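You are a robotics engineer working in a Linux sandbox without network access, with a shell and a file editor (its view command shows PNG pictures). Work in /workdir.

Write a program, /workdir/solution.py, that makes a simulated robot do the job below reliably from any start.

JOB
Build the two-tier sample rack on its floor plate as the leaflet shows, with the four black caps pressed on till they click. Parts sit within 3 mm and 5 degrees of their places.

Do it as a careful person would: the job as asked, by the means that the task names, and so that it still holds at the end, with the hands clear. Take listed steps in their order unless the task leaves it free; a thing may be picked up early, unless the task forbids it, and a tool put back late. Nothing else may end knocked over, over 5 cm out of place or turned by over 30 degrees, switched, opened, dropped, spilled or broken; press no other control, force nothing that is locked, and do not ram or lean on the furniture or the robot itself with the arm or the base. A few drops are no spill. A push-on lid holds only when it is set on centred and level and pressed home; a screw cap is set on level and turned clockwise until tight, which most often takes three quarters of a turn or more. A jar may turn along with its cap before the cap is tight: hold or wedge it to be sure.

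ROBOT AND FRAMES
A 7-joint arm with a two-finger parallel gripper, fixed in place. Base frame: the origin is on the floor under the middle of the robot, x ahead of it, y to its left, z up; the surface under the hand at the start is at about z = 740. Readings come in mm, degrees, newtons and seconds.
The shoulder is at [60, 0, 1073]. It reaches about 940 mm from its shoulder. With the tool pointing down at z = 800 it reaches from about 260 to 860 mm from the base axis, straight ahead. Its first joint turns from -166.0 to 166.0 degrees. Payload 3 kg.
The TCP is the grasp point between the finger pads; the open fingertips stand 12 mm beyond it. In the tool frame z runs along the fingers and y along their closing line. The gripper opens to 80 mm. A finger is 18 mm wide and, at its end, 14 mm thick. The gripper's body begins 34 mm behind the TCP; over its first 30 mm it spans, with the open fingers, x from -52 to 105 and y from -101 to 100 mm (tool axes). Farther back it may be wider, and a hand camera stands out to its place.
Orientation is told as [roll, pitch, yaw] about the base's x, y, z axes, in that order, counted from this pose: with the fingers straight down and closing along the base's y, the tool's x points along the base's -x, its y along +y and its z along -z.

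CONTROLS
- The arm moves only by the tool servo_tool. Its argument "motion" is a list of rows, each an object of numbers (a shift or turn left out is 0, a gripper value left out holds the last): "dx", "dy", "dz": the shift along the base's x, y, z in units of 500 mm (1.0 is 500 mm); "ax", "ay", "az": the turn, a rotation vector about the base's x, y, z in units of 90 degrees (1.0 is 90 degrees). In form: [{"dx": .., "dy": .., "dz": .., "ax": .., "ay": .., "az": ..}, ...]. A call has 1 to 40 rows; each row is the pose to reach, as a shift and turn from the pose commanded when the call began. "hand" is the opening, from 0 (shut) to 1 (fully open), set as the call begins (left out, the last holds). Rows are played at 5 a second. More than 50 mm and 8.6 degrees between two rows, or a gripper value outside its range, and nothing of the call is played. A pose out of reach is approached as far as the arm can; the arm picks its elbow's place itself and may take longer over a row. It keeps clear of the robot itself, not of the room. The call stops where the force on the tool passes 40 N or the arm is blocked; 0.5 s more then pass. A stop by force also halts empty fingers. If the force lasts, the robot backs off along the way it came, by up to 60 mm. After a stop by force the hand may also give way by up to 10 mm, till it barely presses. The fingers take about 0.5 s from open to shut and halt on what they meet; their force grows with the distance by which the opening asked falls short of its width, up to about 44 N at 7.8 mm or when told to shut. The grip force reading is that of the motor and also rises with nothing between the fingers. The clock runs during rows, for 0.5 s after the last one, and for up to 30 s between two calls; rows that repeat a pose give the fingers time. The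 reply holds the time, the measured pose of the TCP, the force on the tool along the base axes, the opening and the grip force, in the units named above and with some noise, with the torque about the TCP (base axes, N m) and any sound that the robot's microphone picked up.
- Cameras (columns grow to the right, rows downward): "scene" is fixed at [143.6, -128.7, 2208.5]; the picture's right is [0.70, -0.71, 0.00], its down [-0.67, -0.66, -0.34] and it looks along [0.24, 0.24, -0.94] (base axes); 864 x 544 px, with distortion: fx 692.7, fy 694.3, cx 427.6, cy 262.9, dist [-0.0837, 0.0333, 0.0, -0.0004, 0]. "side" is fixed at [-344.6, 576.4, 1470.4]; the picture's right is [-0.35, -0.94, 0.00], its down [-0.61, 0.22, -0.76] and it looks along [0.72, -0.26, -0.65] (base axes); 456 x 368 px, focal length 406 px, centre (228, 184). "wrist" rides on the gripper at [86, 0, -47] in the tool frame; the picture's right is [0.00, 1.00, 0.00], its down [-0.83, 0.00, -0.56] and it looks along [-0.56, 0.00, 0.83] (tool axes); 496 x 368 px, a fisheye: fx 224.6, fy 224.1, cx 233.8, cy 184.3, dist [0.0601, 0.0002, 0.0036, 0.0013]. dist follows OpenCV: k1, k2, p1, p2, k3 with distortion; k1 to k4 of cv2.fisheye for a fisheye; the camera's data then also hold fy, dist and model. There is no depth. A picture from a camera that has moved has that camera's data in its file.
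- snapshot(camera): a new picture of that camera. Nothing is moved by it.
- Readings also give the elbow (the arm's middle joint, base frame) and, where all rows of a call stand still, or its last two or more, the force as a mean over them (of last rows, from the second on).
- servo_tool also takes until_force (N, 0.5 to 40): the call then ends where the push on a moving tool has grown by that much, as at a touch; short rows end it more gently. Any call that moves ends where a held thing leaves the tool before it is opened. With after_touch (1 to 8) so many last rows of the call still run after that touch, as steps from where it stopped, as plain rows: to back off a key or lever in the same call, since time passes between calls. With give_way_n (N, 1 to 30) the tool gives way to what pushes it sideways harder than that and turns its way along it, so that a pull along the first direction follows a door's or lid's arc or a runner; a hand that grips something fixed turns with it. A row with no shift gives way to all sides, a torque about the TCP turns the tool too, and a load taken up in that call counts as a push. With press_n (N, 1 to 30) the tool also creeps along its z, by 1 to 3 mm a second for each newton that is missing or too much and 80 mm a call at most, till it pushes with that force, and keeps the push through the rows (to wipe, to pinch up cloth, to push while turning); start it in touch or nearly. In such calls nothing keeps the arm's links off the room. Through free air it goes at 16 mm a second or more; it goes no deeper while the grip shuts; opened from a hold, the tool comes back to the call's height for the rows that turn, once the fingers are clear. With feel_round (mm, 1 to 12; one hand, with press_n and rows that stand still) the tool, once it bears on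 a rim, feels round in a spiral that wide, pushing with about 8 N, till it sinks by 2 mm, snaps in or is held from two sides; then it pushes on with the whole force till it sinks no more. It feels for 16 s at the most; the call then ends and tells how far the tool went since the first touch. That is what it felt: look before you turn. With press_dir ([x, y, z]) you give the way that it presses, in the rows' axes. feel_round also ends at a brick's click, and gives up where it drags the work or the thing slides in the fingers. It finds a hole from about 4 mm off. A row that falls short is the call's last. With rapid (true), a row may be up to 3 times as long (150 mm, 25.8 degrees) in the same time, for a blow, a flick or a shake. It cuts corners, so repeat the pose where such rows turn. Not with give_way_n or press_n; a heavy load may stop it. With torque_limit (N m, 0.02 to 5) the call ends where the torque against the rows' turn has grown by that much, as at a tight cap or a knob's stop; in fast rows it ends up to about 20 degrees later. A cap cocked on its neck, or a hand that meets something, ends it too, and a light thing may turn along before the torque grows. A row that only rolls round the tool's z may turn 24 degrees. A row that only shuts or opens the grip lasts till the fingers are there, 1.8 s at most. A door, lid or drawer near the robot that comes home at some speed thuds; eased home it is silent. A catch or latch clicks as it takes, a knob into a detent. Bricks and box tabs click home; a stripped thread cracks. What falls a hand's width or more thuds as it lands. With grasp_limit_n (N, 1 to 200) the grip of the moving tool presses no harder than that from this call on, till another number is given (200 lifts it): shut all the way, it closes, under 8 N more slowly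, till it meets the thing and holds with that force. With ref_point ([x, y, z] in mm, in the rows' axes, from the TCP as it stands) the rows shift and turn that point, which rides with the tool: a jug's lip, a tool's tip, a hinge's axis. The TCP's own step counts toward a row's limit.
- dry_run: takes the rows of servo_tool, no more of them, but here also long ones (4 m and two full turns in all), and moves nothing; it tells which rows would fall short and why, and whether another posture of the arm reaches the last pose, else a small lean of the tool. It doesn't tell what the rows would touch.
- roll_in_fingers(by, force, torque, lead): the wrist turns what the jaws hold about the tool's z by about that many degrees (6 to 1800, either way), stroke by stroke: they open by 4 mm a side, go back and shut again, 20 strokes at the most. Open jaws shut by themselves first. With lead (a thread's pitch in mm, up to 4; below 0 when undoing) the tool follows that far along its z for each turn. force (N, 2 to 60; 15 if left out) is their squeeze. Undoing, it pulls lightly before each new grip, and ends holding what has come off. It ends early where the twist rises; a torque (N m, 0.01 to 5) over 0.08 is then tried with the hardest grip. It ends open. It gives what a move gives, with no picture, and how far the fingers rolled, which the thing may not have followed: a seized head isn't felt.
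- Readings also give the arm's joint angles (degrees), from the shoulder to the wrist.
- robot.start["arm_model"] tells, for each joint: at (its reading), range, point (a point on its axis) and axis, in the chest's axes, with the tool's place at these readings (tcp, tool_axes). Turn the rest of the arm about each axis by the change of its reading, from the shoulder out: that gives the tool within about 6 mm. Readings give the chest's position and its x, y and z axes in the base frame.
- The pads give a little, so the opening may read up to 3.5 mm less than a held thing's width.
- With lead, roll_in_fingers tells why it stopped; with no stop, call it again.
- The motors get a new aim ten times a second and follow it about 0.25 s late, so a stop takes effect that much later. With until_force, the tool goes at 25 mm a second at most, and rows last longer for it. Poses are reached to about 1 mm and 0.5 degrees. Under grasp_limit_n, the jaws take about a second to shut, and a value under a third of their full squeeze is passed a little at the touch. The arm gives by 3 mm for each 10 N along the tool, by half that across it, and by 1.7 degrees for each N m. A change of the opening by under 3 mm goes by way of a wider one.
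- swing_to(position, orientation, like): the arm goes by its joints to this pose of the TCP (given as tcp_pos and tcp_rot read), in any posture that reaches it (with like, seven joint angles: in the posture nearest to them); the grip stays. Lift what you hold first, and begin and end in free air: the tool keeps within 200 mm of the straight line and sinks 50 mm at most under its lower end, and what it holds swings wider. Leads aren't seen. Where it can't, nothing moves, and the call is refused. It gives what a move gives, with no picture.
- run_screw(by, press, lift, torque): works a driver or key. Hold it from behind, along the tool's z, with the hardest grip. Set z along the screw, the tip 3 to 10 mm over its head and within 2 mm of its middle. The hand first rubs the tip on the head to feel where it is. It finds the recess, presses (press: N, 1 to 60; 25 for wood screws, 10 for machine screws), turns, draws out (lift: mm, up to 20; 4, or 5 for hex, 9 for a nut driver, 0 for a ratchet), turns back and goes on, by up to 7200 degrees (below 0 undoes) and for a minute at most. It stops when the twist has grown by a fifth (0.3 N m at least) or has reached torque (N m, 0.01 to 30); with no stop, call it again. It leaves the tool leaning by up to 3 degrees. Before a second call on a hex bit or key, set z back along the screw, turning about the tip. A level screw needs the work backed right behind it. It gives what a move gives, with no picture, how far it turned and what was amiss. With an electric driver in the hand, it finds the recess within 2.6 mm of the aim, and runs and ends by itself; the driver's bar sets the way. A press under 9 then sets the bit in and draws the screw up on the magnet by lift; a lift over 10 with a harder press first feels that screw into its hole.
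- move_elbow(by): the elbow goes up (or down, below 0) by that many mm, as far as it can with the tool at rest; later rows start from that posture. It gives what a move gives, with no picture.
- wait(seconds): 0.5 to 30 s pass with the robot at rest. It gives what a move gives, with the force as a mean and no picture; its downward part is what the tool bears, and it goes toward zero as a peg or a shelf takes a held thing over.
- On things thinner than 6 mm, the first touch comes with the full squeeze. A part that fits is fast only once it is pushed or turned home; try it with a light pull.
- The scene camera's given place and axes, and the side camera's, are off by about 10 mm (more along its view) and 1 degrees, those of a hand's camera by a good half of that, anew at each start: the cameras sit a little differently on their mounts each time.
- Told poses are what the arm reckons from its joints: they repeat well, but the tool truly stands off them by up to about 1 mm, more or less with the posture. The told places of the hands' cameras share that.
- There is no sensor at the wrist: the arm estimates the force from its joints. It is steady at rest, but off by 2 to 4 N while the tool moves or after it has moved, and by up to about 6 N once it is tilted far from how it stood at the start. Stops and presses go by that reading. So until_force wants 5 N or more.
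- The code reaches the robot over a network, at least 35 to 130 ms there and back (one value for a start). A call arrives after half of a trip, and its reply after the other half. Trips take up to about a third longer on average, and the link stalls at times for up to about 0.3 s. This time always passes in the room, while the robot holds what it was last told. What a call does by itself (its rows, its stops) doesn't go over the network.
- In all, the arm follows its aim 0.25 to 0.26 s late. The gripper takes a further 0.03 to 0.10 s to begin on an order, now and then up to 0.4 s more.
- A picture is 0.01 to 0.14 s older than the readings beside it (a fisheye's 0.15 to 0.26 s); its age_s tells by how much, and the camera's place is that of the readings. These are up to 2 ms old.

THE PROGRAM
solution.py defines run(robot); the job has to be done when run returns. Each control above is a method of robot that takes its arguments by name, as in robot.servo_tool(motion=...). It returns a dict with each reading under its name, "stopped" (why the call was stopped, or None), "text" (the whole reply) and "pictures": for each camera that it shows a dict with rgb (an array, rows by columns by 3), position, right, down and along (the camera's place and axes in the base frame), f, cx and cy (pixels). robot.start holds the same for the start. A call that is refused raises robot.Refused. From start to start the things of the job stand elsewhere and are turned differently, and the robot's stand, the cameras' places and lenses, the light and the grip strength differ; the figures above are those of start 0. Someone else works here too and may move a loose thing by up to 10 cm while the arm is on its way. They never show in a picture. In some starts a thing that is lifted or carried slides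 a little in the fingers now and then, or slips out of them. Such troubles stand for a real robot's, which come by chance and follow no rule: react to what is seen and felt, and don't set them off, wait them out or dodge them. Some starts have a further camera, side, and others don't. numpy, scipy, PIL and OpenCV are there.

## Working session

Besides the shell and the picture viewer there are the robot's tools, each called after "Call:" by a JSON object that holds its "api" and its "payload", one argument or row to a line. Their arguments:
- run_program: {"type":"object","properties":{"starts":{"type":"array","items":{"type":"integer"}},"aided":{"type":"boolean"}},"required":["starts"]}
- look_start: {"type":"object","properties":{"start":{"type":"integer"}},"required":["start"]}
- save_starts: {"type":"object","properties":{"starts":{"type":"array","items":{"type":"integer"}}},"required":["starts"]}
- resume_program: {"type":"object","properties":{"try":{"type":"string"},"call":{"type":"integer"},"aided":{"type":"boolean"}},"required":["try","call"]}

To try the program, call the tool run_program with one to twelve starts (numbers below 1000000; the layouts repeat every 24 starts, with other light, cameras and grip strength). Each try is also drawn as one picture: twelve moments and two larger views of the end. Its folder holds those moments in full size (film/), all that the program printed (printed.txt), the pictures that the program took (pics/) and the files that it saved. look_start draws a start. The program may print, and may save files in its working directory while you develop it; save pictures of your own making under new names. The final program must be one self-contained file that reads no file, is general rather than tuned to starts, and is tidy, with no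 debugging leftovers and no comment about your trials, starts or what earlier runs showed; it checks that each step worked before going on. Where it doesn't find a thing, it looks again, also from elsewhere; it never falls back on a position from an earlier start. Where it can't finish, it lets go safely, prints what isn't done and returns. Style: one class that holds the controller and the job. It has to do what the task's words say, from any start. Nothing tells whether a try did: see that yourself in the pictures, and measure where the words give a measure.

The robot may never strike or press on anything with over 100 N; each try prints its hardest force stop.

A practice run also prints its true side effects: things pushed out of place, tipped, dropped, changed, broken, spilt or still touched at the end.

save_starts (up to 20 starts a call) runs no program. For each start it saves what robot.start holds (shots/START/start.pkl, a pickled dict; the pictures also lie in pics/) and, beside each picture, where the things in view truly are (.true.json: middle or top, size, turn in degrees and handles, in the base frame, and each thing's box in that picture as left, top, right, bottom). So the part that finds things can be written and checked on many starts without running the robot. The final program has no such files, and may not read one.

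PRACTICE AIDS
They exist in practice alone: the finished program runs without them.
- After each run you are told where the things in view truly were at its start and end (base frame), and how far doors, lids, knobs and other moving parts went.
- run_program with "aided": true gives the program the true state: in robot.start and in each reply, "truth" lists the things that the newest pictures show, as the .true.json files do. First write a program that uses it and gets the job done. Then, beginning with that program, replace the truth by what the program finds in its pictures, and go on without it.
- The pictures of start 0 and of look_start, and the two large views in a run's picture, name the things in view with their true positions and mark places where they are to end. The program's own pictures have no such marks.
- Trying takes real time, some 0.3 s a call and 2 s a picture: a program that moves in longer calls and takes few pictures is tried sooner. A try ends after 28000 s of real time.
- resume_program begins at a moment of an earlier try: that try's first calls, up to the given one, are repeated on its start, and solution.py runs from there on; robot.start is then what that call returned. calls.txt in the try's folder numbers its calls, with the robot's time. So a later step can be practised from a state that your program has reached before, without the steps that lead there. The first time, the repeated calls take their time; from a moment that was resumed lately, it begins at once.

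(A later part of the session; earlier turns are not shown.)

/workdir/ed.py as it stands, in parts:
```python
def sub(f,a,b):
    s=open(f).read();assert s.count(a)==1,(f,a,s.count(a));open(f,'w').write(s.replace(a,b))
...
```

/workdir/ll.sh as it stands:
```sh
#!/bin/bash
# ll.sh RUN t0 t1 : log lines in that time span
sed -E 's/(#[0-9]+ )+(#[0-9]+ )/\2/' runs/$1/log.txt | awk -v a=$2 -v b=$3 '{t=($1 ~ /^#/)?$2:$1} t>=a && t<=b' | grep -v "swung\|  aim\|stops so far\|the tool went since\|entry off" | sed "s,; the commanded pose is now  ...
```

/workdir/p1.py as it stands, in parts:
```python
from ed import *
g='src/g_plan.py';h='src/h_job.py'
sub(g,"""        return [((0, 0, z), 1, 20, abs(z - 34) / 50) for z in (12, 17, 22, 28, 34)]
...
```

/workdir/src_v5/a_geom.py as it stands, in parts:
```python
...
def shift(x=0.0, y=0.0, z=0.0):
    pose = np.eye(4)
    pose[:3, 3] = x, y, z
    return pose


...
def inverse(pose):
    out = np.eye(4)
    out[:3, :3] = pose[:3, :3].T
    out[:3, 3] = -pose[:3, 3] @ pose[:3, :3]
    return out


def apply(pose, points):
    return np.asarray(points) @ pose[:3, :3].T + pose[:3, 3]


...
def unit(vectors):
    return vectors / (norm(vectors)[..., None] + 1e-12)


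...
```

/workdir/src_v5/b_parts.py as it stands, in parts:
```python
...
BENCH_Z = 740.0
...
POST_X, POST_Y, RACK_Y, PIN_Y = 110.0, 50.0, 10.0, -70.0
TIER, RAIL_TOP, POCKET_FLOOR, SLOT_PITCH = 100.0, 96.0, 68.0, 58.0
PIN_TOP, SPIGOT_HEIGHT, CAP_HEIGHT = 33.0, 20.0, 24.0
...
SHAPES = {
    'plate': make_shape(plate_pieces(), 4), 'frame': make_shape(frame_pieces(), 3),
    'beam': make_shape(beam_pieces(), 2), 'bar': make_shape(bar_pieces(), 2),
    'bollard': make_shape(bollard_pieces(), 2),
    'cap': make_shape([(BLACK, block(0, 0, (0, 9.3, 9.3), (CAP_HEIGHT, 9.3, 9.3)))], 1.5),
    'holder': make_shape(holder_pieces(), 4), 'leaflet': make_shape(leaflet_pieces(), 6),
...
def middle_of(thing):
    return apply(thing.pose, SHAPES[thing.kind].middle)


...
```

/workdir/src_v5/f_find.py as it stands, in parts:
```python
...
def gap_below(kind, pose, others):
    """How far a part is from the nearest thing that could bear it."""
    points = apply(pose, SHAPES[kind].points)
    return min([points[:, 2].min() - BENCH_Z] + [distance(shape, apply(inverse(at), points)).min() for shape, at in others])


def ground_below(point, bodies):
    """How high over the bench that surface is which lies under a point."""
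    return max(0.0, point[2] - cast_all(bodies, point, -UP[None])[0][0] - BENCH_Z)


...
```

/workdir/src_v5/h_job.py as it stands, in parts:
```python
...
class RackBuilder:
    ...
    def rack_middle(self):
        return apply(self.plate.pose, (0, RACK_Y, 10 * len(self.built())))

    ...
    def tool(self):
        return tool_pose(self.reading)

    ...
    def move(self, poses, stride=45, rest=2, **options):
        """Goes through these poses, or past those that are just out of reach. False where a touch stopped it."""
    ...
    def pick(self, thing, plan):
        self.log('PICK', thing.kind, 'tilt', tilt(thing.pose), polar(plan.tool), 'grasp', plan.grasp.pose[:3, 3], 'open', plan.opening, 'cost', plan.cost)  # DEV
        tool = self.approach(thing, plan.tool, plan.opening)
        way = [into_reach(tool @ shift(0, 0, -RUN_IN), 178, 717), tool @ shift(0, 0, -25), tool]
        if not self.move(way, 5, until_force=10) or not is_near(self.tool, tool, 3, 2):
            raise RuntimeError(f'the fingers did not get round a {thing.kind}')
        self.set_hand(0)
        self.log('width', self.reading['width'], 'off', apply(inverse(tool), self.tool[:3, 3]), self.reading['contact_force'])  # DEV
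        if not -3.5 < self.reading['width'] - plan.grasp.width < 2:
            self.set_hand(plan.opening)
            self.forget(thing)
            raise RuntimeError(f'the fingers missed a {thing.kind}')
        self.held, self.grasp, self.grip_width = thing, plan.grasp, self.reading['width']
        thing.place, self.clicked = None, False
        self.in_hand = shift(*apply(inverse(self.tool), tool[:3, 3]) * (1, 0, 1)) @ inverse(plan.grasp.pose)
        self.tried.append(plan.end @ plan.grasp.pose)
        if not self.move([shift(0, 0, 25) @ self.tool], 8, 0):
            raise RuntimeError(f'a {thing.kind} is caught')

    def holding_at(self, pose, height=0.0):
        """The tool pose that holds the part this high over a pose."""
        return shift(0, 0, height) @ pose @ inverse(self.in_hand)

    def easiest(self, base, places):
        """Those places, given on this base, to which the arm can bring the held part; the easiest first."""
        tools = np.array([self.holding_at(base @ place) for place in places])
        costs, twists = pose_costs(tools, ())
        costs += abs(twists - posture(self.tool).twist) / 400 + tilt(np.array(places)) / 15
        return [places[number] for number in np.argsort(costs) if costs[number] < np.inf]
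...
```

View /workdir/v/a.png

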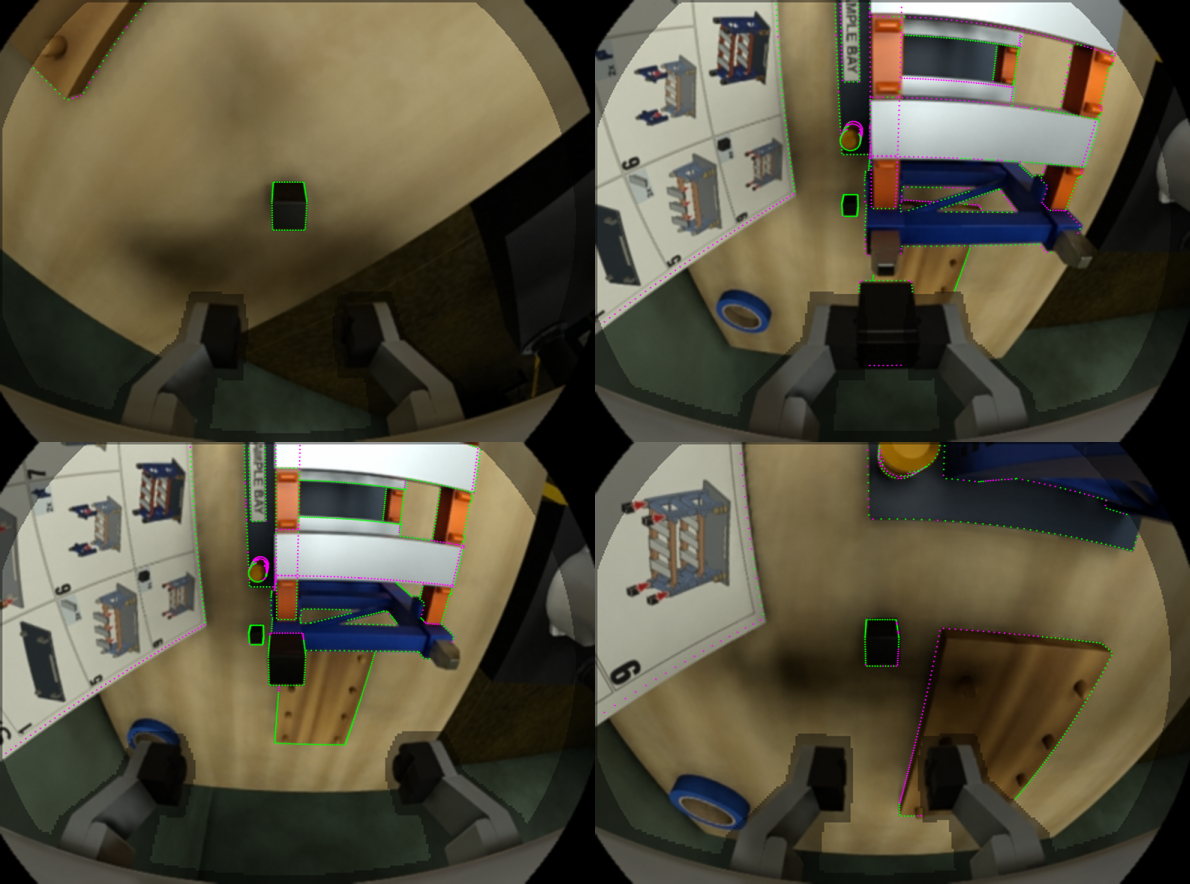

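```bash
cd /workdir && N=70 ./ll.sh 031_start16 2900 3520 | grep -v "missing {\|width\|rack by"
```

```text
#346 2970 found cap [609,79,889] 0.0 rack 18
2970 aside cap None None None
2970 aside bar 15 [561,-385,740] 0.0
2970 PICK bar tilt 0.05 [601,-10,938,0.0,0.0,10] grasp [-0.0,-0.0,14] open 36 cost 0.3
#348 3006 in hand by [-0.0,-0.3,-0.5] [0.0,-0.0,0.3] q 0.82
3012 set down at 0.57 [-1.0,2.2,0.1] tilt 0.0 [631,-37,754,0.1,0.2,37]
#349 3017 refit bar None [561,-385,740] by 0.47 q 0.97
3017 aside cap None None None
3017 aside bar 14 [529,430,740] 0.0
3017 PICK bar tilt 0.05 [591,0.8,938,0.0,0.0,-0.8] grasp [-0.0,-0.0,14] open 36 cost 0.31
#351 3033 in hand by [-0.0,0.0,-0.3] [0.0,0.0,-0.0] q 0.48
3039 set down at 0.69 [-1.2,0.8,-0.1] tilt 0.0 [637,42,754,0.2,-0.2,17]
#352 3043 refit bar None [529,430,740] by 0.72 q 0.88
3043 aside cap None [497,-482,740] 0.0
3043 PICK cap tilt 0.0 [556,9.0,907,-44,4.9,83] grasp [-8.5,0.0,17] open 37 cost 5.87
#353 3049 refit cap None [603,83,889] by 9.94 q 0.13
3049 TROUBLE a cap is not where it was 
3069 refit cap None [607,77,889] by 2.77 q 0.01
3183 PICK bar tilt 0.0 [632,-37,754,0.0,-0.0,37] grasp [-0.0,-0.0,14] open 44 cost 0.23
#374 3218 refit bar None [561,-385,740] by 0.16 q 0.98
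#375 3230 in hand by [-0.0,0.1,-0.5] [-0.0,-0.0,0.0] q 0.51
3237 seat [-0.4,0.6,0.4] [-0.7,3.0,1.1]
3242 PLACED bar [-0.6,0.0,-0.0] [-0.0,-0.0,0.0] q 0.97
3242 PICK bar tilt 0.0 [637,42,754,0.0,-0.0,17] grasp [0.0,0.0,14] open 44 cost 0.18
#377 3247 refit bar None [529,430,740] by 0.22 q 0.85
#378 3259 in hand by [0.0,-0.1,-0.4] [-0.0,-0.0,-0.1] q 0.7
3266 seat [-0.3,-0.4,0.4] [-1.5,0.8,0.5]
3271 PLACED bar [-0.4,-0.2,0.0] [0.0,0.0,0.2] q 0.97
#394 3377 found cap [609,78,890] 0.0 rack 18
3377 aside cap None None None
3377 aside bar 15 [561,-386,740] 0.0
3377 PICK bar tilt 0.06 [601,-10,938,0.0,0.1,10] grasp [0.0,0.0,14] open 36 cost 0.3
#396 3411 in hand by [-0.0,-0.0,2.0] [-0.0,0.0,0.2] q 0.92
3416 set down at 0.55 [-1.5,1.5,0.6] tilt 0.0 [632,-37,757,0.1,-0.0,37]
#397 3421 refit bar None [561,-386,740] by 0.71 q 0.98
3421 aside cap None None None
3421 aside bar 14 [529,430,740] 0.0
3421 PICK bar tilt 0.06 [591,0.8,938,0.0,0.1,-0.8] grasp [-0.0,-0.0,14] open 36 cost 0.31
#399 3438 in hand by [-0.0,0.3,-0.1] [0.0,-0.0,0.2] q 0.38
3443 set down at 0.54 [-1.5,1.0,0.6] tilt 0.0 [637,42,754,0.1,0.0,17]
#400 3448 refit bar None [529,430,740] by 1.05 q 0.92
3448 aside cap None None None
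3448 aside bar 13 [529,253,740] 0.0
3448 PICK bar tilt 0.06 [593,-4.8,938,0.0,0.1,4.7] grasp [-0.0,-0.0,14] open 44 cost 0.15
```

```bash
cd /workdir && N=70 ./ll.sh 031_start16 3448 3520 | grep -v "missing {"; cat src/f_find.py; python3 pv.py 031_start16 402 403 404 405 406
```

```text
#400 3448 refit bar None [529,430,740] by 1.05 q 0.92
3448 aside cap None None None
3448 aside bar 13 [529,253,740] 0.0
3448 PICK bar tilt 0.06 [593,-4.8,938,0.0,0.1,4.7] grasp [-0.0,-0.0,14] open 44 cost 0.15
#401 3452 rack by [0.1,-0.0,0.0] 0.06 q 0.73
3458 width 25 off [-0.5,0.1,0.4] [-1.7,1.2,-0.5]
#402 3463 in hand by [0.0,0.2,-0.4] [-0.0,-0.0,0.1] q 0.41
3469 set down at 0.23 [-1.9,1.6,-0.7] tilt 0.0 [533,28,754,-0.0,-0.1,31]
#403 3473 refit bar None [528,254,740] by 0.99 q 0.94
3473 aside cap None None None
3473 aside beam 12 [529,-514,740] 0.0
3473 PICK beam tilt 0.07 [542,-3.2,934,0.0,0.1,93] grasp [-20,-0.0,15] open 30 cost 0.16
#404 3476 rack by [0.3,0.0,0.0] -0.01 q 0.84
3483 width 11 off [-0.2,-0.7,-0.3] [-1.8,2.6,-0.3]
3488   >> heard: pop [549,-514,814] 11
#405 3490 in hand by [-0.0,-0.0,1.2] [-0.0,-0.2,0.2] q 0.91
3495 set down at 0.99 [-0.7,1.2,-0.8] tilt 0.0 [709,-46,757,0.2,0.1,46]
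#406 3499 refit beam None [508,-514,740] by 20 q 0.85
3499 aside cap None None None
3499 aside beam 11 [513,-290,740] 0.0
3499 PICK beam tilt 0.07 [642,-2.7,934,0.0,0.1,92] grasp [-20,-0.0,15] open 30 cost 0.16
#407 3505 rack by [-1.2,0.7,0.0] -0.01 q 0.44
3511 width 0.0 off [0.5,0.2,0.5] [-1.4,2.6,0.0]
3513 TROUBLE the fingers missed a beam 
# ---------------------------------------------------------------- finding things

CELL = 4.0
# The support from which a thing counts as seen.
SURE = {'plate': 0.43, 'frame': 0.55, 'beam': 0.6, 'bar': 0.6, 'bollard': 0.36, 'cap': 0.58}


def ground_grid(centre, radius, z):
    """The points of a level square grid, by x and y."""
    offsets = np.arange(-radius, radius + 1, CELL)
    x, y = np.meshgrid(centre[0] + offsets, centre[1] + offsets, indexing='ij')
    return np.dstack([x, y, np.full_like(x, z)])


def colour_sums(views, points, colours):
    """For each point, the number of views that show it, and the sum of each colour's match there."""
    sums = np.zeros((len(colours) + 1, points[..., 0].size), np.float32)
    for view in views:
        pixels = project(view, points.reshape(-1, 3))
        for total, image in zip(sums, [view.valid] + [view.colours[colour] * view.valid for colour in colours]):
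            total += sample(image, pixels)
    return sums.reshape((-1,) + points.shape[:-1])


def find_board(views, kind, centre, radius):
    """The rough pose of the patch of bench that looks most like the plate, the holder or the leaflet's foot."""
    shape = SHAPES[kind]
    half_x, half_y, top = shape.corners[:8].max(0)
    x, y, _ = np.moveaxis(ground_grid((0, 0), 240, 0), -1, 0)
    inner, outer = ((abs(x) < half_x + rim) & (abs(y) < half_y + rim) for rim in (0, 20))
    if kind == 'leaflet':
        inner, outer, top = inner & (y > 0) & (y < 30), outer & (abs(y) < 30), 0
    kernel = (inner / inner.sum() - 0.9 * outer / outer.sum()).astype(np.float32)
    grid = ground_grid(centre, radius, BENCH_Z + top)
    seen, own, bench = colour_sums(views, grid, [shape.colours[0], BENCH])
    evidence = (own - bench) / (own + bench + 0.2 * seen + 0.3)
    middle, best = (len(grid) - 1) / 2, (-np.inf, None)
    for yaw in range(0, 360, 3):
        turned = cv2.warpAffine(evidence, cv2.getRotationMatrix2D((middle, middle), -yaw, 1), evidence.shape)
        _, score, _, (column, row) = cv2.minMaxLoc(cv2.filter2D(turned, -1, kernel, borderType=cv2.BORDER_CONSTANT))
        if score > best[0]:
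            best = score, turn(0, 0, yaw) @ shift((row - middle) * CELL, (column - middle) * CELL)
    return shift(*grid.mean((0, 1))[:2], BENCH_Z) @ best[1]


def label_forward(views, plate):
    """The plate's pose, turned so that its label lies where the views show it."""
    def whiteness(pose):
        return colour_sums(views, apply(pose, box(range(-50, 51, 5), (-76, -71, -66), [PLATE_TOP])), [WHITE])[1].sum()
    return max(plate, plate @ turn(0, 0, 180), key=whiteness)


def find_bench(views, centre):
    """The corners of the bench top."""
    grid = ground_grid(centre, 800, BENCH_Z)
    seen, bench = colour_sums(views, grid, [BENCH])
    labels, _ = ndimage.label(ndimage.binary_opening(bench > np.maximum(1.5, 0.5 * seen), iterations=2))
    top = grid[labels == np.bincount(labels.ravel())[1:].argmax() + 1]
    return cv2.boxPoints(cv2.minAreaRect(top[:, :2].astype(np.float32)))


def find_clutter(views, bench, bodies):
    """Points of the bench that are covered by something other than these bodies."""
    grid = ground_grid(bench.mean(0), 760, BENCH_Z + 2)
    seen, bare = colour_sums(views, grid, [BENCH])
    points = grid[ndimage.binary_opening((bare < 0.15 * seen + 0.1) & (inside_by(bench, grid) > 15), iterations=2)]
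    for shape, pose in bodies:
        points = points[distance(shape, apply(inverse(pose), points)) > 25]
    return points


def inside_by(corners, points):
    """How far points lie inside the rectangle with these corners."""
    sides = corners[[1, 3]] - corners[0]
    return (norm(sides) / 2 - abs((points[..., :2] - corners.mean(0)) @ unit(sides).T)).min(-1)


def carve(views, centre, radius, height, bench):
    """A grid over the bench that tells for each colour how sure the views are that a cell is filled with it."""
    ground = ground_grid(centre, radius, BENCH_Z + CELL / 2)
    size = ground.shape[:2] + (int(height / CELL),)
    within = (inside_by(bench, ground) > 8) & (norm((ground - SHOULDER)[..., :2]) < 990)
    cells = np.argwhere(np.broadcast_to(within[..., None], size))
    empty = np.zeros(len(cells), np.float32)
    for view in views:
        empty += colour_sums([view], ground[0, 0] + cells * CELL, [BENCH])[1]
        cells, empty = cells[empty < 1.5 + 0.2 * len(views)], empty[empty < 1.5 + 0.2 * len(views)]
    colours = [BLUE, ORANGE, YELLOW, GREY, BLACK, WHITE]
    seen, *sums = colour_sums(views, ground[0, 0] + cells * CELL, colours)
    filled = {}
    for colour, own in zip(colours, sums):
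        hidden = np.minimum(sum(total for total in sums[:4] if total is not own), seen - own)
        filled[colour] = np.full(size, -0.5, np.float32)
        filled[colour][tuple(cells.T)] = np.maximum((2 * own + hidden - seen) / (seen - 0.7 * hidden + 0.7), -0.5)
    return SimpleNamespace(origin=ground[0, 0], filled=filled, floor=np.zeros(size[:2]))


@lru_cache(maxsize=None)
def probes(kind, colours):
    """Points well spread through those pieces of a part that show its main colour, and points just outside the part."""
    shape, random = SHAPES[kind], np.random.default_rng(0)
    inner = []
    for number in np.flatnonzero(np.equal(colours, min(colours))):
        edge = shape.points[shape.piece == number]
        inner.append(edge[random.integers(len(edge), size=(len(edge), 2))].mean(1) * 0.9 + edge.mean(0) * 0.1)
    outer = random.uniform(shape.corners.min(0) - 10, shape.corners.max(0) + 10, (6000, 3))
    spread = []
    for points, count in ((np.vstack(inner), 72), (outer[abs(distance(shape, outer) - 8) < 2], 48)):
        chosen, gaps = [], norm(points - points.mean(0))
        for _ in range(count):
            chosen.append(points[gaps.argmax()])
            gaps = np.minimum(gaps, norm(points - chosen[-1]))
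        spread.append(np.array(chosen))
    return spread


def guess_poses(space, kind, count, askew):
    """The poses, all unlike, in which a part best matches the filled cells of its colour."""
    shape = SHAPES[kind]
    filled, floor, height = space.filled[shape.colours[0]], space.floor, shape.corners[:, 2].max() + 8
    if askew:
        floor, height = ndimage.maximum_filter(floor, int(2 * shape.radius / CELL)), shape.radius + 8
    seeds = np.argwhere(filled > 0.25)
    seeds = seeds[seeds[:, 2] * CELL < floor[seeds[:, 0], seeds[:, 1]] + height]
    seeds = seeds[np.argsort(-filled[tuple(seeds.T)])[:3000] if askew else np.random.default_rng(0).permutation(len(seeds))[:9000]]
    strides = np.array(filled.strides) // filled.itemsize

    def values(places, points):
        offsets = np.round(points / CELL).astype(int)
        levels = np.clip(places[:, 2:] + offsets[:, 2], 0, filled.shape[2] - 1)
        return filled.take((places[:, :2] @ strides[:2])[:, None] + offsets[:, :2] @ strides[:2] + levels, mode='clip')

    def match(places, pose, points):
        around = values(places, apply(pose, halo[:points * 2 // 3]))
        return values(places, apply(pose, core[:points])).mean(1) - 0.7 * np.maximum(around, 0).mean(1)

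    guesses = []
    for rest in (ASKEW if askew else RESTS)[kind]:
        core, halo = probes(kind, tuple(paint(shape, rest)))
        thick = core[distance(shape, core) <= np.percentile(distance(shape, core), 30) + 0.5]
        anchored = rest @ shift(*-thick[norm(thick - shape.middle).argmin()])
        foot = (seeds[:, 2] + 0.5) * CELL + apply(anchored, shape.corners)[:, 2].min()
        borne = (foot > -CELL) & (foot < floor[seeds[:, 0], seeds[:, 1]] + 2 * CELL)
        hanging = 0.004 * np.clip(foot[borne], 0, 25)
        for yaw in range(0, 360, 12 if askew and kind != 'beam' else 6):
            pose = turn(0, 0, yaw) @ anchored
            best = np.argsort(hanging - match(seeds[borne], pose, 14))[:60 if askew else 400]
            places = seeds[borne][best]
            scores = match(places, pose, len(core)) - hanging[best]
            places, scores = places[np.argsort(-scores)], -np.sort(-scores)
            apart = np.sort(np.unique(places[:, :2] // 8 @ strides[:2], return_index=True)[1])
            guesses += [(scores[i], shift(*space.origin + places[i] * CELL) @ pose) for i in apart[:count] if scores[i] > 0.08]
    chosen, spots = [], 0
    for _, pose in sorted(guesses, key=lambda guess: -guess[0])[:4000]:
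        near = [other for other in chosen if norm(apply(pose, shape.middle) - apply(other, shape.middle)) < 40]
        alike = [other for other in near if abs(tilt(pose) - tilt(other)) < 45]
        if (near or spots < count) and len(alike) < 1 + askew + (kind == 'frame') and all(pose_gap(kind, pose, other) > (15 if askew else 25) for other in alike):
            chosen.append(pose)
            spots += not near
    return chosen


def like_poses(kind, pose):
    """All poses in which a part is the same as in this one."""
    step = {'beam': 180, 'bar': 180, 'cap': 90, 'bollard': 15}.get(kind, 360)
    return [pose @ turn(0, 0, angle) for angle in range(0, 360, step)]


def pose_gap(kind, one, other):
    """How far the farthest corner of a part has to go from one pose to the other."""
    corners = SHAPES[kind].corners * ((0, 0, 1) if kind == 'bollard' else 1)
    return min(norm(apply(pose, corners) - apply(other, corners)).max() for pose in like_poses(kind, one)[:4])


def gap_below(kind, pose, others):
    """How far a part is from the nearest thing that could bear it."""
    points = apply(pose, SHAPES[kind].points)
    return min([points[:, 2].min() - BENCH_Z] + [distance(shape, apply(inverse(at), points)).min() for shape, at in others])


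def ground_below(point, bodies):
    """How high over the bench that surface is which lies under a point."""
    return max(0.0, point[2] - cast_all(bodies, point, -UP[None])[0][0] - BENCH_Z)


def set_level(kind, pose, height):
    """The nearest pose in which a part lies flat on a surface this high over the bench."""
    shape = SHAPES[kind]
    up = pose[:3, abs(pose[2, :3]).argmax()]
    error = Rotation.align_vectors([(0, 0, np.sign(up[2]))], [up])[0].as_rotvec(degrees=True)
    level = nudge(pose, np.r_[0, 0, 0, error], apply(pose, shape.middle))
    return shift(0, 0, BENCH_Z + height - apply(level, shape.corners)[:, 2].min()) @ level


def settle(views, kind, guess, others, askew):
    """Fits a loose part. Where it may as well lie flat on the bench, the plate or the holder, it is set so."""
    shape = SHAPES[kind]
    middle = apply(guess, shape.middle)
    others = [(s, at) for s, at in others if norm(apply(at, s.middle) - middle) < s.radius + shape.radius + 150]
    lean = (8, 8) if askew or kind == 'frame' else {'beam': (0.1, 3), 'bar': (3, 0.1)}.get(kind, (0.1, 0.1))
    axes = guess[:3, :3] if kind == 'frame' else turn(0, 0, heading(guess[:3, 0]))[:3, :3]
    pose, quality = fit(views, shape, guess, (8, 8, 4, *lean, 10), others, (6, 4, 3, 2), axes)
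    for height in (0, PLATE_TOP, HOLDER_TOP):
        level = set_level(kind, pose, height)
        if pose_gap(kind, pose, level) < 9 and abs(gap_below(kind, level, others)) < 2:
            level, level_quality = fit(views, shape, level, LEVEL, others, (3, 2))
            if level_quality > quality - (0.05 if kind == 'frame' else 0.15):
                return level, max(quality, level_quality)
    return pose, quality


def other_rests(kind, pose):
    """The poses that a part in this pose is most easily mistaken for."""
    shape = SHAPES[kind]
    if kind == 'frame':
        return [pose @ shift(0, 0, z) @ turn(*axis) @ shift(0, 0, -50) for axis in 180 * np.eye(3) for z in (50, 62)]
    foot = apply(pose, shape.corners)[:, 2].min()
    axes = {'beam': [0], 'bar': [1]}.get(kind, [0, 1])
    poses = [pose @ shift(*shape.middle) @ turn(*angle * np.eye(3)[axis]) @ shift(*-shape.middle)
             for axis in axes for angle in (90, 180, 270)]
    poses += [pose @ shift(x) for x in (-24, -12, 12, 24) if kind == 'beam']
    return [shift(0, 0, foot - apply(other, shape.corners)[:, 2].min()) @ other for other in poses]


def clear_space(space, kind, pose):
    """Empties the cells that a thing which is known accounts for."""
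    shape = SHAPES[kind]
    corners = (apply(pose, shape.corners) - space.origin) / CELL
    low = np.maximum(corners.min(0) - 3, 0).astype(int)
    high = np.minimum(corners.max(0) + 4, space.filled[BLUE].shape).astype(int)
    if (high > low).all():
        cells = np.indices(high - low).reshape(3, -1).T + low
        gaps = distance(shape, apply(inverse(pose), space.origin + cells * CELL))
        if kind != 'leaflet':
            np.maximum.at(space.floor, tuple(cells[gaps < 10, :2].T), min(HOLDER_TOP if kind == 'plate' else np.inf,
                                                                         corners[:, 2].max() * CELL))
        for colour, filled in space.filled.items():
            own = tuple(cells[gaps < (7 if colour in shape.colours or kind == 'leaflet' else 1)].T)
            filled[own] = np.minimum(filled[own], -0.1)


@lru_cache(maxsize=None)
def bulk(kind):
    """Points all through a part."""
    shape = SHAPES[kind]
    points = np.random.default_rng(0).uniform(shape.corners.min(0), shape.corners.max(0), (4000, 3))
    return points[distance(shape, points) < -1.5][:200]


def overlaps(kind, pose, others):
    """Whether a good deal of a part would lie within other bodies."""
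    points = apply(pose, bulk(kind))
    return any((distance(shape, apply(inverse(at), points)) < 0).mean() > 0.2 for shape, at in others)


def presence(views, kind, pose, others):
    """How much better the views' colours are explained with a part in this pose than without it, from -1 to 1."""
    points, gains = apply(pose, bulk(kind)), []
    for view in views:
        eye, pixels = view.pose[:3, 3], project(view, points)
        (depth, own), (behind, other) = (cast_all(bodies, eye, unit(points - eye)) for bodies in ([(SHAPES[kind], pose)], others))
        match = [sample(image, pixels) for image in (*view.colours, view.colours[GREY])]
        gain = np.choose(own, match, mode='clip') - np.choose(other, match, mode='clip')
        gains += list(gain[(depth < behind) & (sample(view.valid, pixels) > 0.99)])
    return sum(gains) / (len(gains) + 120)


def find(views, space, kind, count, others):
    """The poses of up to count parts of a kind, besides the bodies (shape, pose) that are known."""
    def rating(result):
        pose, quality = result
        unlikely = 0.05 * (tilt(pose) > 45) + 0.25 * (tilt(pose) > 135 and kind == 'bollard')
        unlikely += 0.03 * max(0, abs(gap_below(kind, pose, others)) - 3)
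        return quality - unlikely - 0.5 * ramp(presence(views, kind, pose, others), 0.35, 0)

    def best_near(pose, askew):
        starts = [pose] + other_rests(kind, pose)
        result = max((settle(views, kind, start, others, askew) for start in starts), key=rating)
        return result if askew or rating(result) > 0.8 else max(result, best_near(result[0], True), key=rating)

    found, others = [], list(others)
    for askew, rounds in ((False, 3), (True, 2)):
        untried = deepcopy(space)
        for _ in takewhile(lambda _: len(found) < count, range(rounds)):
            guesses = guess_poses(untried, kind, 2 * (count - len(found)) + (8 if kind == 'cap' and not askew else 3), askew)
            if kind == 'cap' and not askew:
                middles = [apply(guess, SHAPES[kind].middle) for guess in guesses]
                guesses += [set_level(kind, shift(*middle) @ turn(0, 0, yaw), ground_below(middle, others))
                            for middle in middles for yaw in (0, 30, 60)]
            for result in sorted((settle(views, kind, guess, others, askew) for guess in guesses), key=rating, reverse=True):
                if len(found) < count and rating(result) > 0.7 * SURE[kind] and not overlaps(kind, result[0], others):
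                    result = best_near(result[0], askew)
                    find.log.append((kind, [round(float(rating(result)), 2)], result[0][:3, 3].round().tolist()))  # DEV
                    if rating(result) > SURE[kind] and not overlaps(kind, result[0], others):
                        found.append(result[0])
                        others.append((SHAPES[kind], result[0]))
                        clear_space(space, kind, result[0])
                        clear_space(untried, kind, result[0])
                elif rating(result) < 0.5 * SURE[kind]:
                    clear_space(untried, kind, result[0])
    return found


find.log = []  # DEV
```

View /workdir/v/a.png

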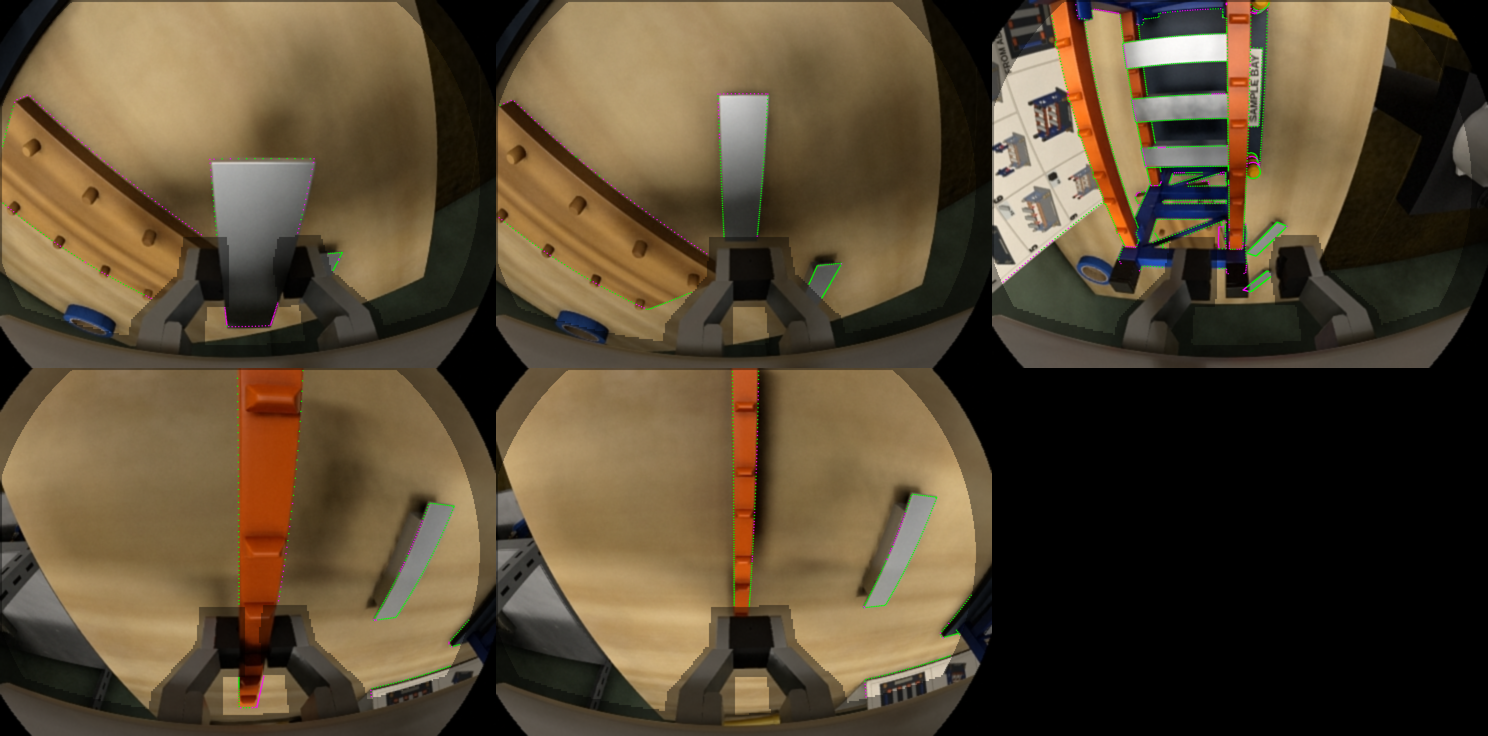

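```bash
cd /workdir && cat > p2.py <<'E'
from ed import *
g='src/g_plan.py';h='src/h_job.py';f='src/f_find.py'
sub(f,"""        unlikely += 0.03 * max(0, abs(gap_below(kind, pose, others)) - 3)
""","""        unlikely += 0.03 * max(0, abs(gap_below(kind, pose, others)) - 3)
        if kind == 'cap':
            middle = apply(pose, SHAPES[kind].middle)
            unlikely += 0.3 * (middle[2] - BENCH_Z - ground_below(middle, others) > CAP_HEIGHT)
""")
sub(h,"""        thing.place, self.clicked = None, False
        self.in_hand = shift(*apply(inverse(self.tool), tool[:3, 3]) * (1, 0, 1)) @ inverse(plan.grasp.pose)
        self.tried.append(plan.end @ plan.grasp.pose)
        if not self.move([shift(0, 0, 25) @ self.tool], 8, 0):
            raise RuntimeError(f'a {thing.kind} is caught')
""","""        self.in_hand = shift(*apply(inverse(self.tool), tool[:3, 3]) * (1, 0, 1)) @ inverse(plan.grasp.pose)
        self.tried.append(plan.end @ plan.grasp.pose)
        self.lift(thing)

    def lift(self, thing):
        \"\"\"Lifts the part that was just taken. A beam leaves the rack sideways, as its ends would catch under the caps.\"\"\"
        in_pockets = thing.kind == 'beam' and thing.place is not None
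        thing.place, self.clicked = None, False
        if in_pockets:
            self.move([shift(0, 0, POCKET_PLAY) @ self.tool], 5)
            self.move([shift(*20 * unit((middle_of(thing) - self.rack_middle())[:2])) @ self.tool], 5)
        if not self.move([shift(0, 0, 25) @ self.tool], 8, 0):
            raise RuntimeError(f'a {thing.kind} is caught')
""")
sub('src/b_parts.py',"TIER, RAIL_TOP, POCKET_FLOOR, SLOT_PITCH = 100.0, 96.0, 68.0, 58.0","TIER, RAIL_TOP, POCKET_FLOOR, POCKET_PLAY, SLOT_PITCH = 100.0, 96.0, 68.0, 14.0, 58.0")
E
python3 p2.py; cat src/a_geom.py src/c_view.py src/d_colour.py src/e_fit.py
```

```text
"""Builds the two-tier sample rack on its floor plate.

Parts are found by fitting their shapes to pictures of the wrist camera. Lengths are in mm,
angles in degrees, and poses are 4 x 4 matrices in the base frame unless told otherwise.
"""
import re
from collections import Counter
from contextlib import suppress
from copy import deepcopy
from functools import lru_cache, partial
from itertools import product, takewhile
from types import SimpleNamespace

import cv2
import numpy as np
from scipy import ndimage
from scipy.spatial import ConvexHull, cKDTree
from scipy.spatial.transform import Rotation


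# ---------------------------------------------------------------- poses

def shift(x=0.0, y=0.0, z=0.0):
    pose = np.eye(4)
    pose[:3, 3] = x, y, z
    return pose


def turn(x=0.0, y=0.0, z=0.0):
    """The pose that turns by this rotation vector."""
    pose = np.eye(4)
    pose[:3, :3] = cv2.Rodrigues(np.radians([x, y, z]).astype(float))[0]
    return pose


def inverse(pose):
    out = np.eye(4)
    out[:3, :3] = pose[:3, :3].T
    out[:3, 3] = -pose[:3, 3] @ pose[:3, :3]
    return out


def apply(pose, points):
    return np.asarray(points) @ pose[:3, :3].T + pose[:3, 3]


def nudge(pose, step, pivot):
    """The pose shifted by step[:3] and turned by step[3:] about the pivot."""
    return shift(*(pivot + step[:3])) @ turn(*step[3:]) @ shift(*-pivot) @ pose


def turn_between(start, end):
    """The rotation vector that takes one pose's axes to the other's."""
    return Rotation.from_matrix(end[:3, :3] @ start[:3, :3].T).as_rotvec(degrees=True)


def is_near(one, other, length, angle):
    return norm(one[:3, 3] - other[:3, 3]) < length and norm(turn_between(one, other)) < angle


def heading(vector):
    return np.degrees(np.arctan2(vector[1], vector[0]))


def tilt(pose):
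    return np.degrees(np.arccos(np.clip(pose[..., 2, 2], -1, 1)))


def wrap(angle, middle=0.0):
    return (angle - middle + 180) % 360 - 180 + middle


def norm(vectors):
    return np.linalg.norm(vectors, axis=-1)


def unit(vectors):
    return vectors / (norm(vectors)[..., None] + 1e-12)


def dot(one, other):
    return np.einsum('...i,...i', one, other)


def across(vectors, axis):
    """The directions of the vectors' parts at right angles to the axis."""
    return unit(vectors - dot(vectors, axis)[..., None] * axis)


# ---------------------------------------------------------------- shapes

def block(x, y, *sections):
    """Corners of a stack of rectangles (z, half x, half y) centred on x, y."""
    return np.array([(x + i * half_x, y + j * half_y, z) for z, half_x, half_y in sections
                     for i in (-1, 1) for j in (-1, 1)], float)


def box(x, y, z):
    return np.array(list(product(x, y, z)), float)


def rod(x, y, *sections, sides=20):
    """Corners of a stack of circles (z, radius) centred on x, y."""
    angles = np.arange(sides) * 2 * np.pi / sides
    return np.array([(x + r * np.cos(a), y + r * np.sin(a), z) for z, r in sections for a in angles])


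def make_shape(pieces, spacing=2.5):
    """A union of convex pieces (colour, corners): their planes, and points along their edges."""
    planes, samples = [], []
    for number, (_, corners) in enumerate(pieces):
        hull = ConvexHull(corners)
        planes.append(np.unique(hull.equations.round(4), axis=0))
        normals = hull.equations[:, :3]
        for i, k in product(range(len(normals)), range(3)):
            j = hull.neighbors[i, k]
            if j > i and normals[i] @ normals[j] < 0.9999:
                a, b = corners[np.delete(hull.simplices[i], k)]
                count = max(1, round(norm(b - a) / spacing))
                samples += [np.r_[a + (b - a) * (n + 0.5) / count, unit(b - a), normals[i], normals[j], number]
                            for n in range(count)]
    samples = np.array(samples)
    corners = np.vstack([piece[1] for piece in pieces])
    middle = (corners.min(0) + corners.max(0)) / 2
    return SimpleNamespace(
        planes=np.vstack(planes), firsts=np.cumsum([0] + [len(p) for p in planes[:-1]]),
        colours=np.array([piece[0] for piece in pieces]), corners=corners, middle=middle,
        radius=norm(corners - middle).max(), points=samples[:, :3], along=samples[:, 3:6],
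        faces=(samples[:, 6:9], samples[:, 9:12]), piece=samples[:, 12].astype(int))


def distance(shape, points):
    """About how far points, given in the shape's frame, lie outside it."""
    heights = shape.planes[:, :3] @ points.T + shape.planes[:, 3:]
    return np.maximum.reduceat(heights, shape.firsts).min(0)


def paint(shape, pose):
    """The colours that a shape's pieces show in this pose. The sides of a bar that lies level mirror the bench."""
    turned_up = BAR_FACES @ pose[2, :3] > 0.92
    if shape.colours[0] != GREY:
        return shape.colours
    return np.where(turned_up | ~turned_up.any(), GREY, STEEL)


def cast(shape, pose, eye, rays):
    """How far unit rays from the eye go till they meet the shape, and the colour they meet."""
    back = inverse(pose)
    eye, rays = apply(back, eye), rays @ pose[:3, :3]
    depth, colour = np.full(len(rays), np.inf), np.full(len(rays), -1)
    to_middle = shape.middle - eye
    near = to_middle @ to_middle - np.maximum(rays @ to_middle, 0) ** 2 < shape.radius ** 2
    if near.any():
        slope = shape.planes[:, :3] @ rays[near].T
        reach = -(shape.planes[:, :3] @ eye + shape.planes[:, 3])[:, None] / (slope + 1e-12)
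        enter = np.maximum.reduceat(np.where(slope < 0, reach, 0), shape.firsts)
        leave = np.minimum.reduceat(np.where(slope < 0, np.inf, reach), shape.firsts)
        enter[(enter >= leave) | (enter <= 0)] = np.inf
        depth[near] = enter.min(0)
        colour[near] = np.where(np.isfinite(depth[near]), paint(shape, pose)[enter.argmin(0)], -1)
    return depth, colour


def cast_all(bodies, eye, rays):
    """Like cast, for the nearest of several bodies (shape, pose)."""
    depth, colour = np.full(len(rays), np.inf), np.full(len(rays), -1)
    for shape, pose in bodies:
        own_depth, own_colour = cast(shape, pose, eye, rays)
        colour = np.where(own_depth < depth, own_colour, colour)
        depth = np.minimum(depth, own_depth)
    return depth, colour


# ---------------------------------------------------------------- pictures

def camera_pose(picture):
    left, _, right = np.linalg.svd(np.array([picture['right'], picture['down'], picture['along']], float).T)
    pose = shift(*picture['position'])
    pose[:3, :3] = left @ right
    return pose


def make_lens(picture):
    """The camera's lens, as a table of the radius in the picture against the angle off its axis."""
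    k = np.r_[picture.get('dist', []), np.zeros(5)]
    if picture.get('model') == 'fisheye':
        angles = np.linspace(0, 1.4, 700)
        radii = angles * np.polyval([k[3], k[2], k[1], k[0], 1], angles ** 2)
    else:
        angles = np.linspace(0, 1.0, 700)
        radii = np.tan(angles) * np.polyval([k[4], k[1], k[0], 1], np.tan(angles) ** 2)
    lens = SimpleNamespace(angles=angles, radii=radii, centre=np.array([picture['cx'], picture['cy']]),
                           focal=np.array([picture['f'], picture.get('fy', picture['f'])]))
    flat = (np.dstack(np.indices(picture['rgb'].shape[:2])[::-1]) - lens.centre) / lens.focal
    off_axis = np.interp(norm(flat), radii, angles)
    lens.rays = np.dstack([unit(flat) * np.sin(off_axis)[..., None], np.cos(off_axis)])
    lens.field, lens.bench = off_axis < 1.03, bench_tone([picture['rgb']])
    return lens


def project(view, points):
    local = (points - view.pose[:3, 3]) @ view.pose[:3, :3]
    across = np.hypot(local[:, 0], local[:, 1]) + 1e-9
    radius = np.interp(np.arctan2(across, local[:, 2]), view.lens.angles, view.lens.radii)
    return local[:, :2] * (radius / across)[:, None] * view.lens.focal + view.lens.centre


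def sample(image, pixels):
    """The image's values at these pixels; 0 outside it."""
    count = pixels[..., 0].size
    grid = np.zeros(((count // 256 + 1) * 256, 2), np.float32)
    grid[:count] = pixels.reshape(-1, 2)
    values = cv2.remap(image, grid.reshape(-1, 256, 2), None, cv2.INTER_LINEAR)
    return values.reshape(len(grid), -1)[:count].reshape(pixels.shape[:-1] + image.shape[2:])


def ramp(values, zero, one):
    return np.clip((values - zero) / (one - zero), 0, 1)


def clear_of_hand(lens, camera_in_tool, opening, margin):
    """The pixels that neither the fingers nor the gripper's body cover."""
    rays = lens.rays[::2, ::2]
    depth, _ = cast(hand_shape(round(opening)), inverse(camera_in_tool), np.zeros(3), rays.reshape(-1, 3))
    covered = (np.isfinite(depth) & (depth > 30)).reshape(rays.shape[:2]).astype(np.uint8)
    covered = cv2.resize(covered, lens.field.shape[::-1], interpolation=cv2.INTER_NEAREST)
    return cv2.dilate(covered, np.ones((2 * margin + 1,) * 2, np.uint8)) == 0


def make_view(picture, lens, pose, clear):
    valid = cv2.erode((lens.field & clear).astype(np.uint8), np.ones((5, 5), np.uint8), borderValue=0)
    rgb = cv2.GaussianBlur(np.asarray(picture['rgb'], np.float32), (0, 0), 0.6)
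    return SimpleNamespace(lens=lens, pose=pose, rgb=rgb, valid=valid.astype(np.float32), colours=classify(rgb, lens.bench))


def tones(rgb):
    """Red against green, blue against green, and green, as logarithms."""
    red, green, blue = np.moveaxis(np.log(np.asarray(rgb, np.float32) + 8), -1, 0)
    return np.array([red - green, blue - green, green])


def bench_tone(images):
    """The tones of the bench top, the commonest bright tan in these images: it tells the colour cast."""
    rgb = np.vstack([cv2.blur(np.asarray(image, np.float32), (3, 3))[::3, ::3].reshape(-1, 3) for image in images])
    found = tones(rgb[(rgb[:, 1] > 0.6 * np.percentile(rgb[:, 1], 85)) & (rgb[:, 0] < 250)])
    found = found[:, (found[0] > 0) & (found[0] < 0.4) & (found[1] > -0.7) & (found[1] < -0.24)]
    return np.median(found, axis=1) if found.shape[1] > 200 else np.array([0.17, -0.4, 5.1])


def classify(rgb, bench):
    """For each colour of the kit, how well each pixel matches it, from 0 to 1."""
    warm, cool, light = tones(rgb) - (bench - (0.17, -0.4, 0)).astype(np.float32)[:, None, None]
    redder, bluer = warm - 0.17 + 0.055 * light, cool + 0.4 - 0.17 * light
    neutral = ramp(cool - warm, -0.42, -0.25) * ramp(cool - warm, 0.15, 0.03)
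    match = np.zeros((STEEL,) + light.shape, np.float32)
    match[BLUE] = ramp(cool + 0.3 * warm, 0.1, 0.25)
    match[ORANGE] = ramp(warm + 0.22 * cool, 0.2, 0.32) * ramp(light + warm, -1.9, -1.5)
    match[YELLOW] = ramp(cool + 2 * warm, 0.2, -0.15) * ramp(cool, -0.7, -0.95) * ramp(warm + 0.1 * light, 0.12, 0.22)
    match[BENCH] = ramp(abs(redder), 0.075, 0.04) * ramp(abs(bluer), 0.17, 0.1) * ramp(light, -1.2, -0.7)
    match[WOOD] = ramp(redder, 0.04, 0.08) * ramp(light, -1.5, -1.1) * (1 - match[ORANGE]) * (1 - match[YELLOW])
    match[BLACK] = np.maximum(ramp(light, -0.7, -1.7), neutral * ramp(light, -0.15, -0.4))
    match[BLACK] *= (1 - match[[BLUE, ORANGE, YELLOW]].max(0)) * ramp(cool - warm, 0.07, -0.05)
    match[GREY] = ramp(bluer, 0.12, 0.2) * ramp(cool - warm, 0.12, 0.02) * ramp(light, -1.3, -0.6) * ramp(warm, 0.2, 0.1)
    match[WHITE] = ramp(bluer, 0.08, 0.16) * ramp(cool - warm, 0, -0.1) * ramp(light, -1.2, -0.5) * ramp(warm, 0.2, 0.1)
    match[SLATE] = np.maximum(ramp(cool - warm, -0.1, 0.05) * ramp(light, 0, -0.2), 0.5 * ramp(light, -1.1, -1.6))
    match[SLATE] *= 1 - match[BLUE]
    return match


# ---------------------------------------------------------------- fitting shapes to pictures

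LEVEL = (8, 8, 0.01, 0.005, 0.005, 10)


def outline(view, shape, pose, others):
    """The points where the shape's coloured pieces end in this view, unless something hides them."""
    eye, axes, colours = view.pose[:3, 3], pose[:3, :3], paint(shape, pose)[shape.piece]
    sight = shape.points - apply(inverse(pose), eye)
    facing = [dot(face, sight) for face in shape.faces]
    index = np.flatnonzero((facing[0] * facing[1] < 0) & (colours != STEEL))
    index = index[sample(view.valid, project(view, apply(pose, shape.points[index]))) > 0.99]
    points, along = apply(pose, shape.points[index]), shape.along[index] @ axes.T
    outward = unit(np.cross(along, points - eye))
    outward *= np.sign(dot(outward @ axes, shape.faces[0][index] + shape.faces[1][index]))[:, None]
    colours, depth = colours[index], norm(points - eye)
    pixel = (depth / view.lens.focal[0])[:, None]
    rays = np.vstack([unit(points + outward * pixel * step - eye) for step in (0.15, 2.5)])
    met, met_colour = (a.reshape(2, -1) for a in cast_all([(shape, pose)] + others, eye, rays))
    alike = (met_colour == colours) | (met_colour == WHITE) & (colours == GREY)
    keep = (met > depth - 4).all(0) & ~alike.any(0)
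    points, along, outward = points[keep], along[keep], outward[keep]
    pixels = project(view, points)
    tangents = (project(view, points + 0.1 * along) - pixels) * 10
    normals = unit(tangents[:, ::-1] * (1, -1))
    scale = dot(project(view, points + 0.1 * outward) - pixels, normals) * 10
    return SimpleNamespace(points=points, pixels=pixels, normals=normals * np.sign(scale)[:, None],
                           gain=outward * abs(scale)[:, None], colours=colours[keep],
                           share=np.minimum(norm(tangents), 1.5))


def match_edges(view, shape, pose, others, reach):
    """The outline, with the offset (pixels) to the picture's best edge for each point and the trust in it."""
    line = outline(view, shape, pose, others)
    steps = np.arange(-reach - 2, reach + 2.1, 0.5)
    grid = line.pixels[:, None] + line.normals[:, None] * steps[:, None]
    sideways = line.normals[:, None, ::-1] * (1, -1)
    rgb = sum(sample(view.rgb, grid + sideways * k) for k in (-1, 0, 1)) / 3
    own = np.zeros(grid.shape[:2])
    for colour in set(line.colours):
        own[line.colours == colour] = sample(view.colours[colour], grid[line.colours == colour])
    slope = norm(rgb[:, 4:-2] - rgb[:, 2:-4])
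    before, peak, after = slope[:, :-2], slope[:, 1:-1], slope[:, 2:]
    seen = sample(view.valid, grid[:, 4:-4])
    trust = ramp(own[:, :-8] - 0.8 * own[:, 8:], 0.05, 0.5) * ramp(peak, 2, 8) * (peak >= before) * (peak > after) * seen
    best = np.arange(len(grid)), (trust * np.sqrt(peak) * np.exp(-0.7 * (steps[4:-4] / reach) ** 2)).argmax(1)
    fraction = (before[best] - after[best]) / np.minimum(before[best] - 2 * peak[best] + after[best], -1e-6) / 2
    line.offset, line.trust = steps[4:-4][best[1]] + 0.5 * np.clip(fraction, -1, 1), trust[best]
    return line


def edge_rows(line, pivot, axes):
    """How each offset changes with a shift along and a turn about these axes through the pivot."""
    return np.hstack([line.gain @ axes, np.radians(np.cross(line.points - pivot, line.gain) @ axes)])


def solve_edges(rows, lines, reach, drift, slack):
    """The step that best cancels the offsets, ignoring stray edges and keeping drift + step within its slack."""
    offsets = np.concatenate([line.offset for line in lines])
    trust = np.concatenate([line.trust * line.share for line in lines])
    step, stiffness = np.zeros(rows.shape[1]), 1 / np.square(slack)
    for width in (0.8, 0.4, 0.25, 0.25):
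        weighted = rows.T * trust / (1 + ((offsets - rows @ step) / (width * reach)) ** 2) ** 2
        step = np.linalg.solve(weighted @ rows + np.diag(stiffness), weighted @ offsets - stiffness * drift)
    return step


def support(lines):
    """The share of the outlines that lies on edges of the pictures; the worst direction counts extra."""
    share = np.concatenate([line.share for line in lines])
    found = share * np.concatenate([line.trust * ramp(abs(line.offset), 1.8, 0.8) for line in lines])
    overall = found.sum() / (share.sum() + 4)
    facing = (unit(np.vstack([line.gain[:, :2] for line in lines])) @ rod(0, 0, (0, 1), sides=12)[:6, :2].T) ** 4
    return 0.7 * overall + 0.3 * ((found @ facing + 3 * overall) / (share @ facing + 3)).min()


def fit_group(views, bodies, slack, others, reaches, axes, pivot):
    """The common move that puts the bodies' outlines on the views' edges, and their support then.

    slack tells how far they may be expected to shift along and turn about the axes.
    """
    def match_all(move, reach):
        moved = [(shape, move @ pose) for shape, pose in bodies]
        return [match_edges(view, *body, moved[:number] + moved[number + 1:] + list(others), reach)
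                for view in views for number, body in enumerate(moved)]

    move, drift = np.eye(4), np.zeros(6)
    for reach in reaches:
        lines = match_all(move, reach)
        rows = np.vstack([edge_rows(line, pivot + axes @ drift[:3], axes) for line in lines])
        drift += solve_edges(rows, lines, reach, drift, slack)
        move = nudge(np.eye(4), np.r_[axes @ drift[:3], axes @ drift[3:]], pivot)
    return move, support(match_all(move, 2))


def fit(views, shape, start, slack, others=(), reaches=(6, 4, 3, 2, 2), axes=np.eye(3), pivot=None):
    """The pose near start at which the shape's outline lies on the views' edges, and its support."""
    pivot = apply(start, shape.middle) if pivot is None else pivot
    move, quality = fit_group(views, [(shape, start)], slack, others, reaches, axes, pivot)
    return move @ start, quality


def fit_mount(views, plate):
    """Fits the camera's error on its mount along with the plate's pose, corrects the views, and gives both."""
    slack = np.array([8, 8, 8, 1, 1, 1, 30, 30, 0.05, 0.01, 0.01, 5])
    drift, mount = np.zeros(12), np.eye(4)
    for reach in (14, 10, 6, 4, 3, 2, 2, 2):
        lines = [match_edges(view, SHAPES['plate'], plate, [], reach) for view in views]
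        rows = np.block([[-edge_rows(line, view.pose[:3, 3], view.pose[:3, :3]), edge_rows(line, plate[:3, 3], np.eye(3))]
                         for view, line in zip(views, lines)])
        step = solve_edges(rows, lines, reach, drift, slack)
        change = shift(*step[:3]) @ turn(*step[3:6])
        drift, mount, plate = drift + step, mount @ change, nudge(plate, step[6:], plate[:3, 3])
        for view in views:
            view.pose = view.pose @ change
    return mount, plate
```

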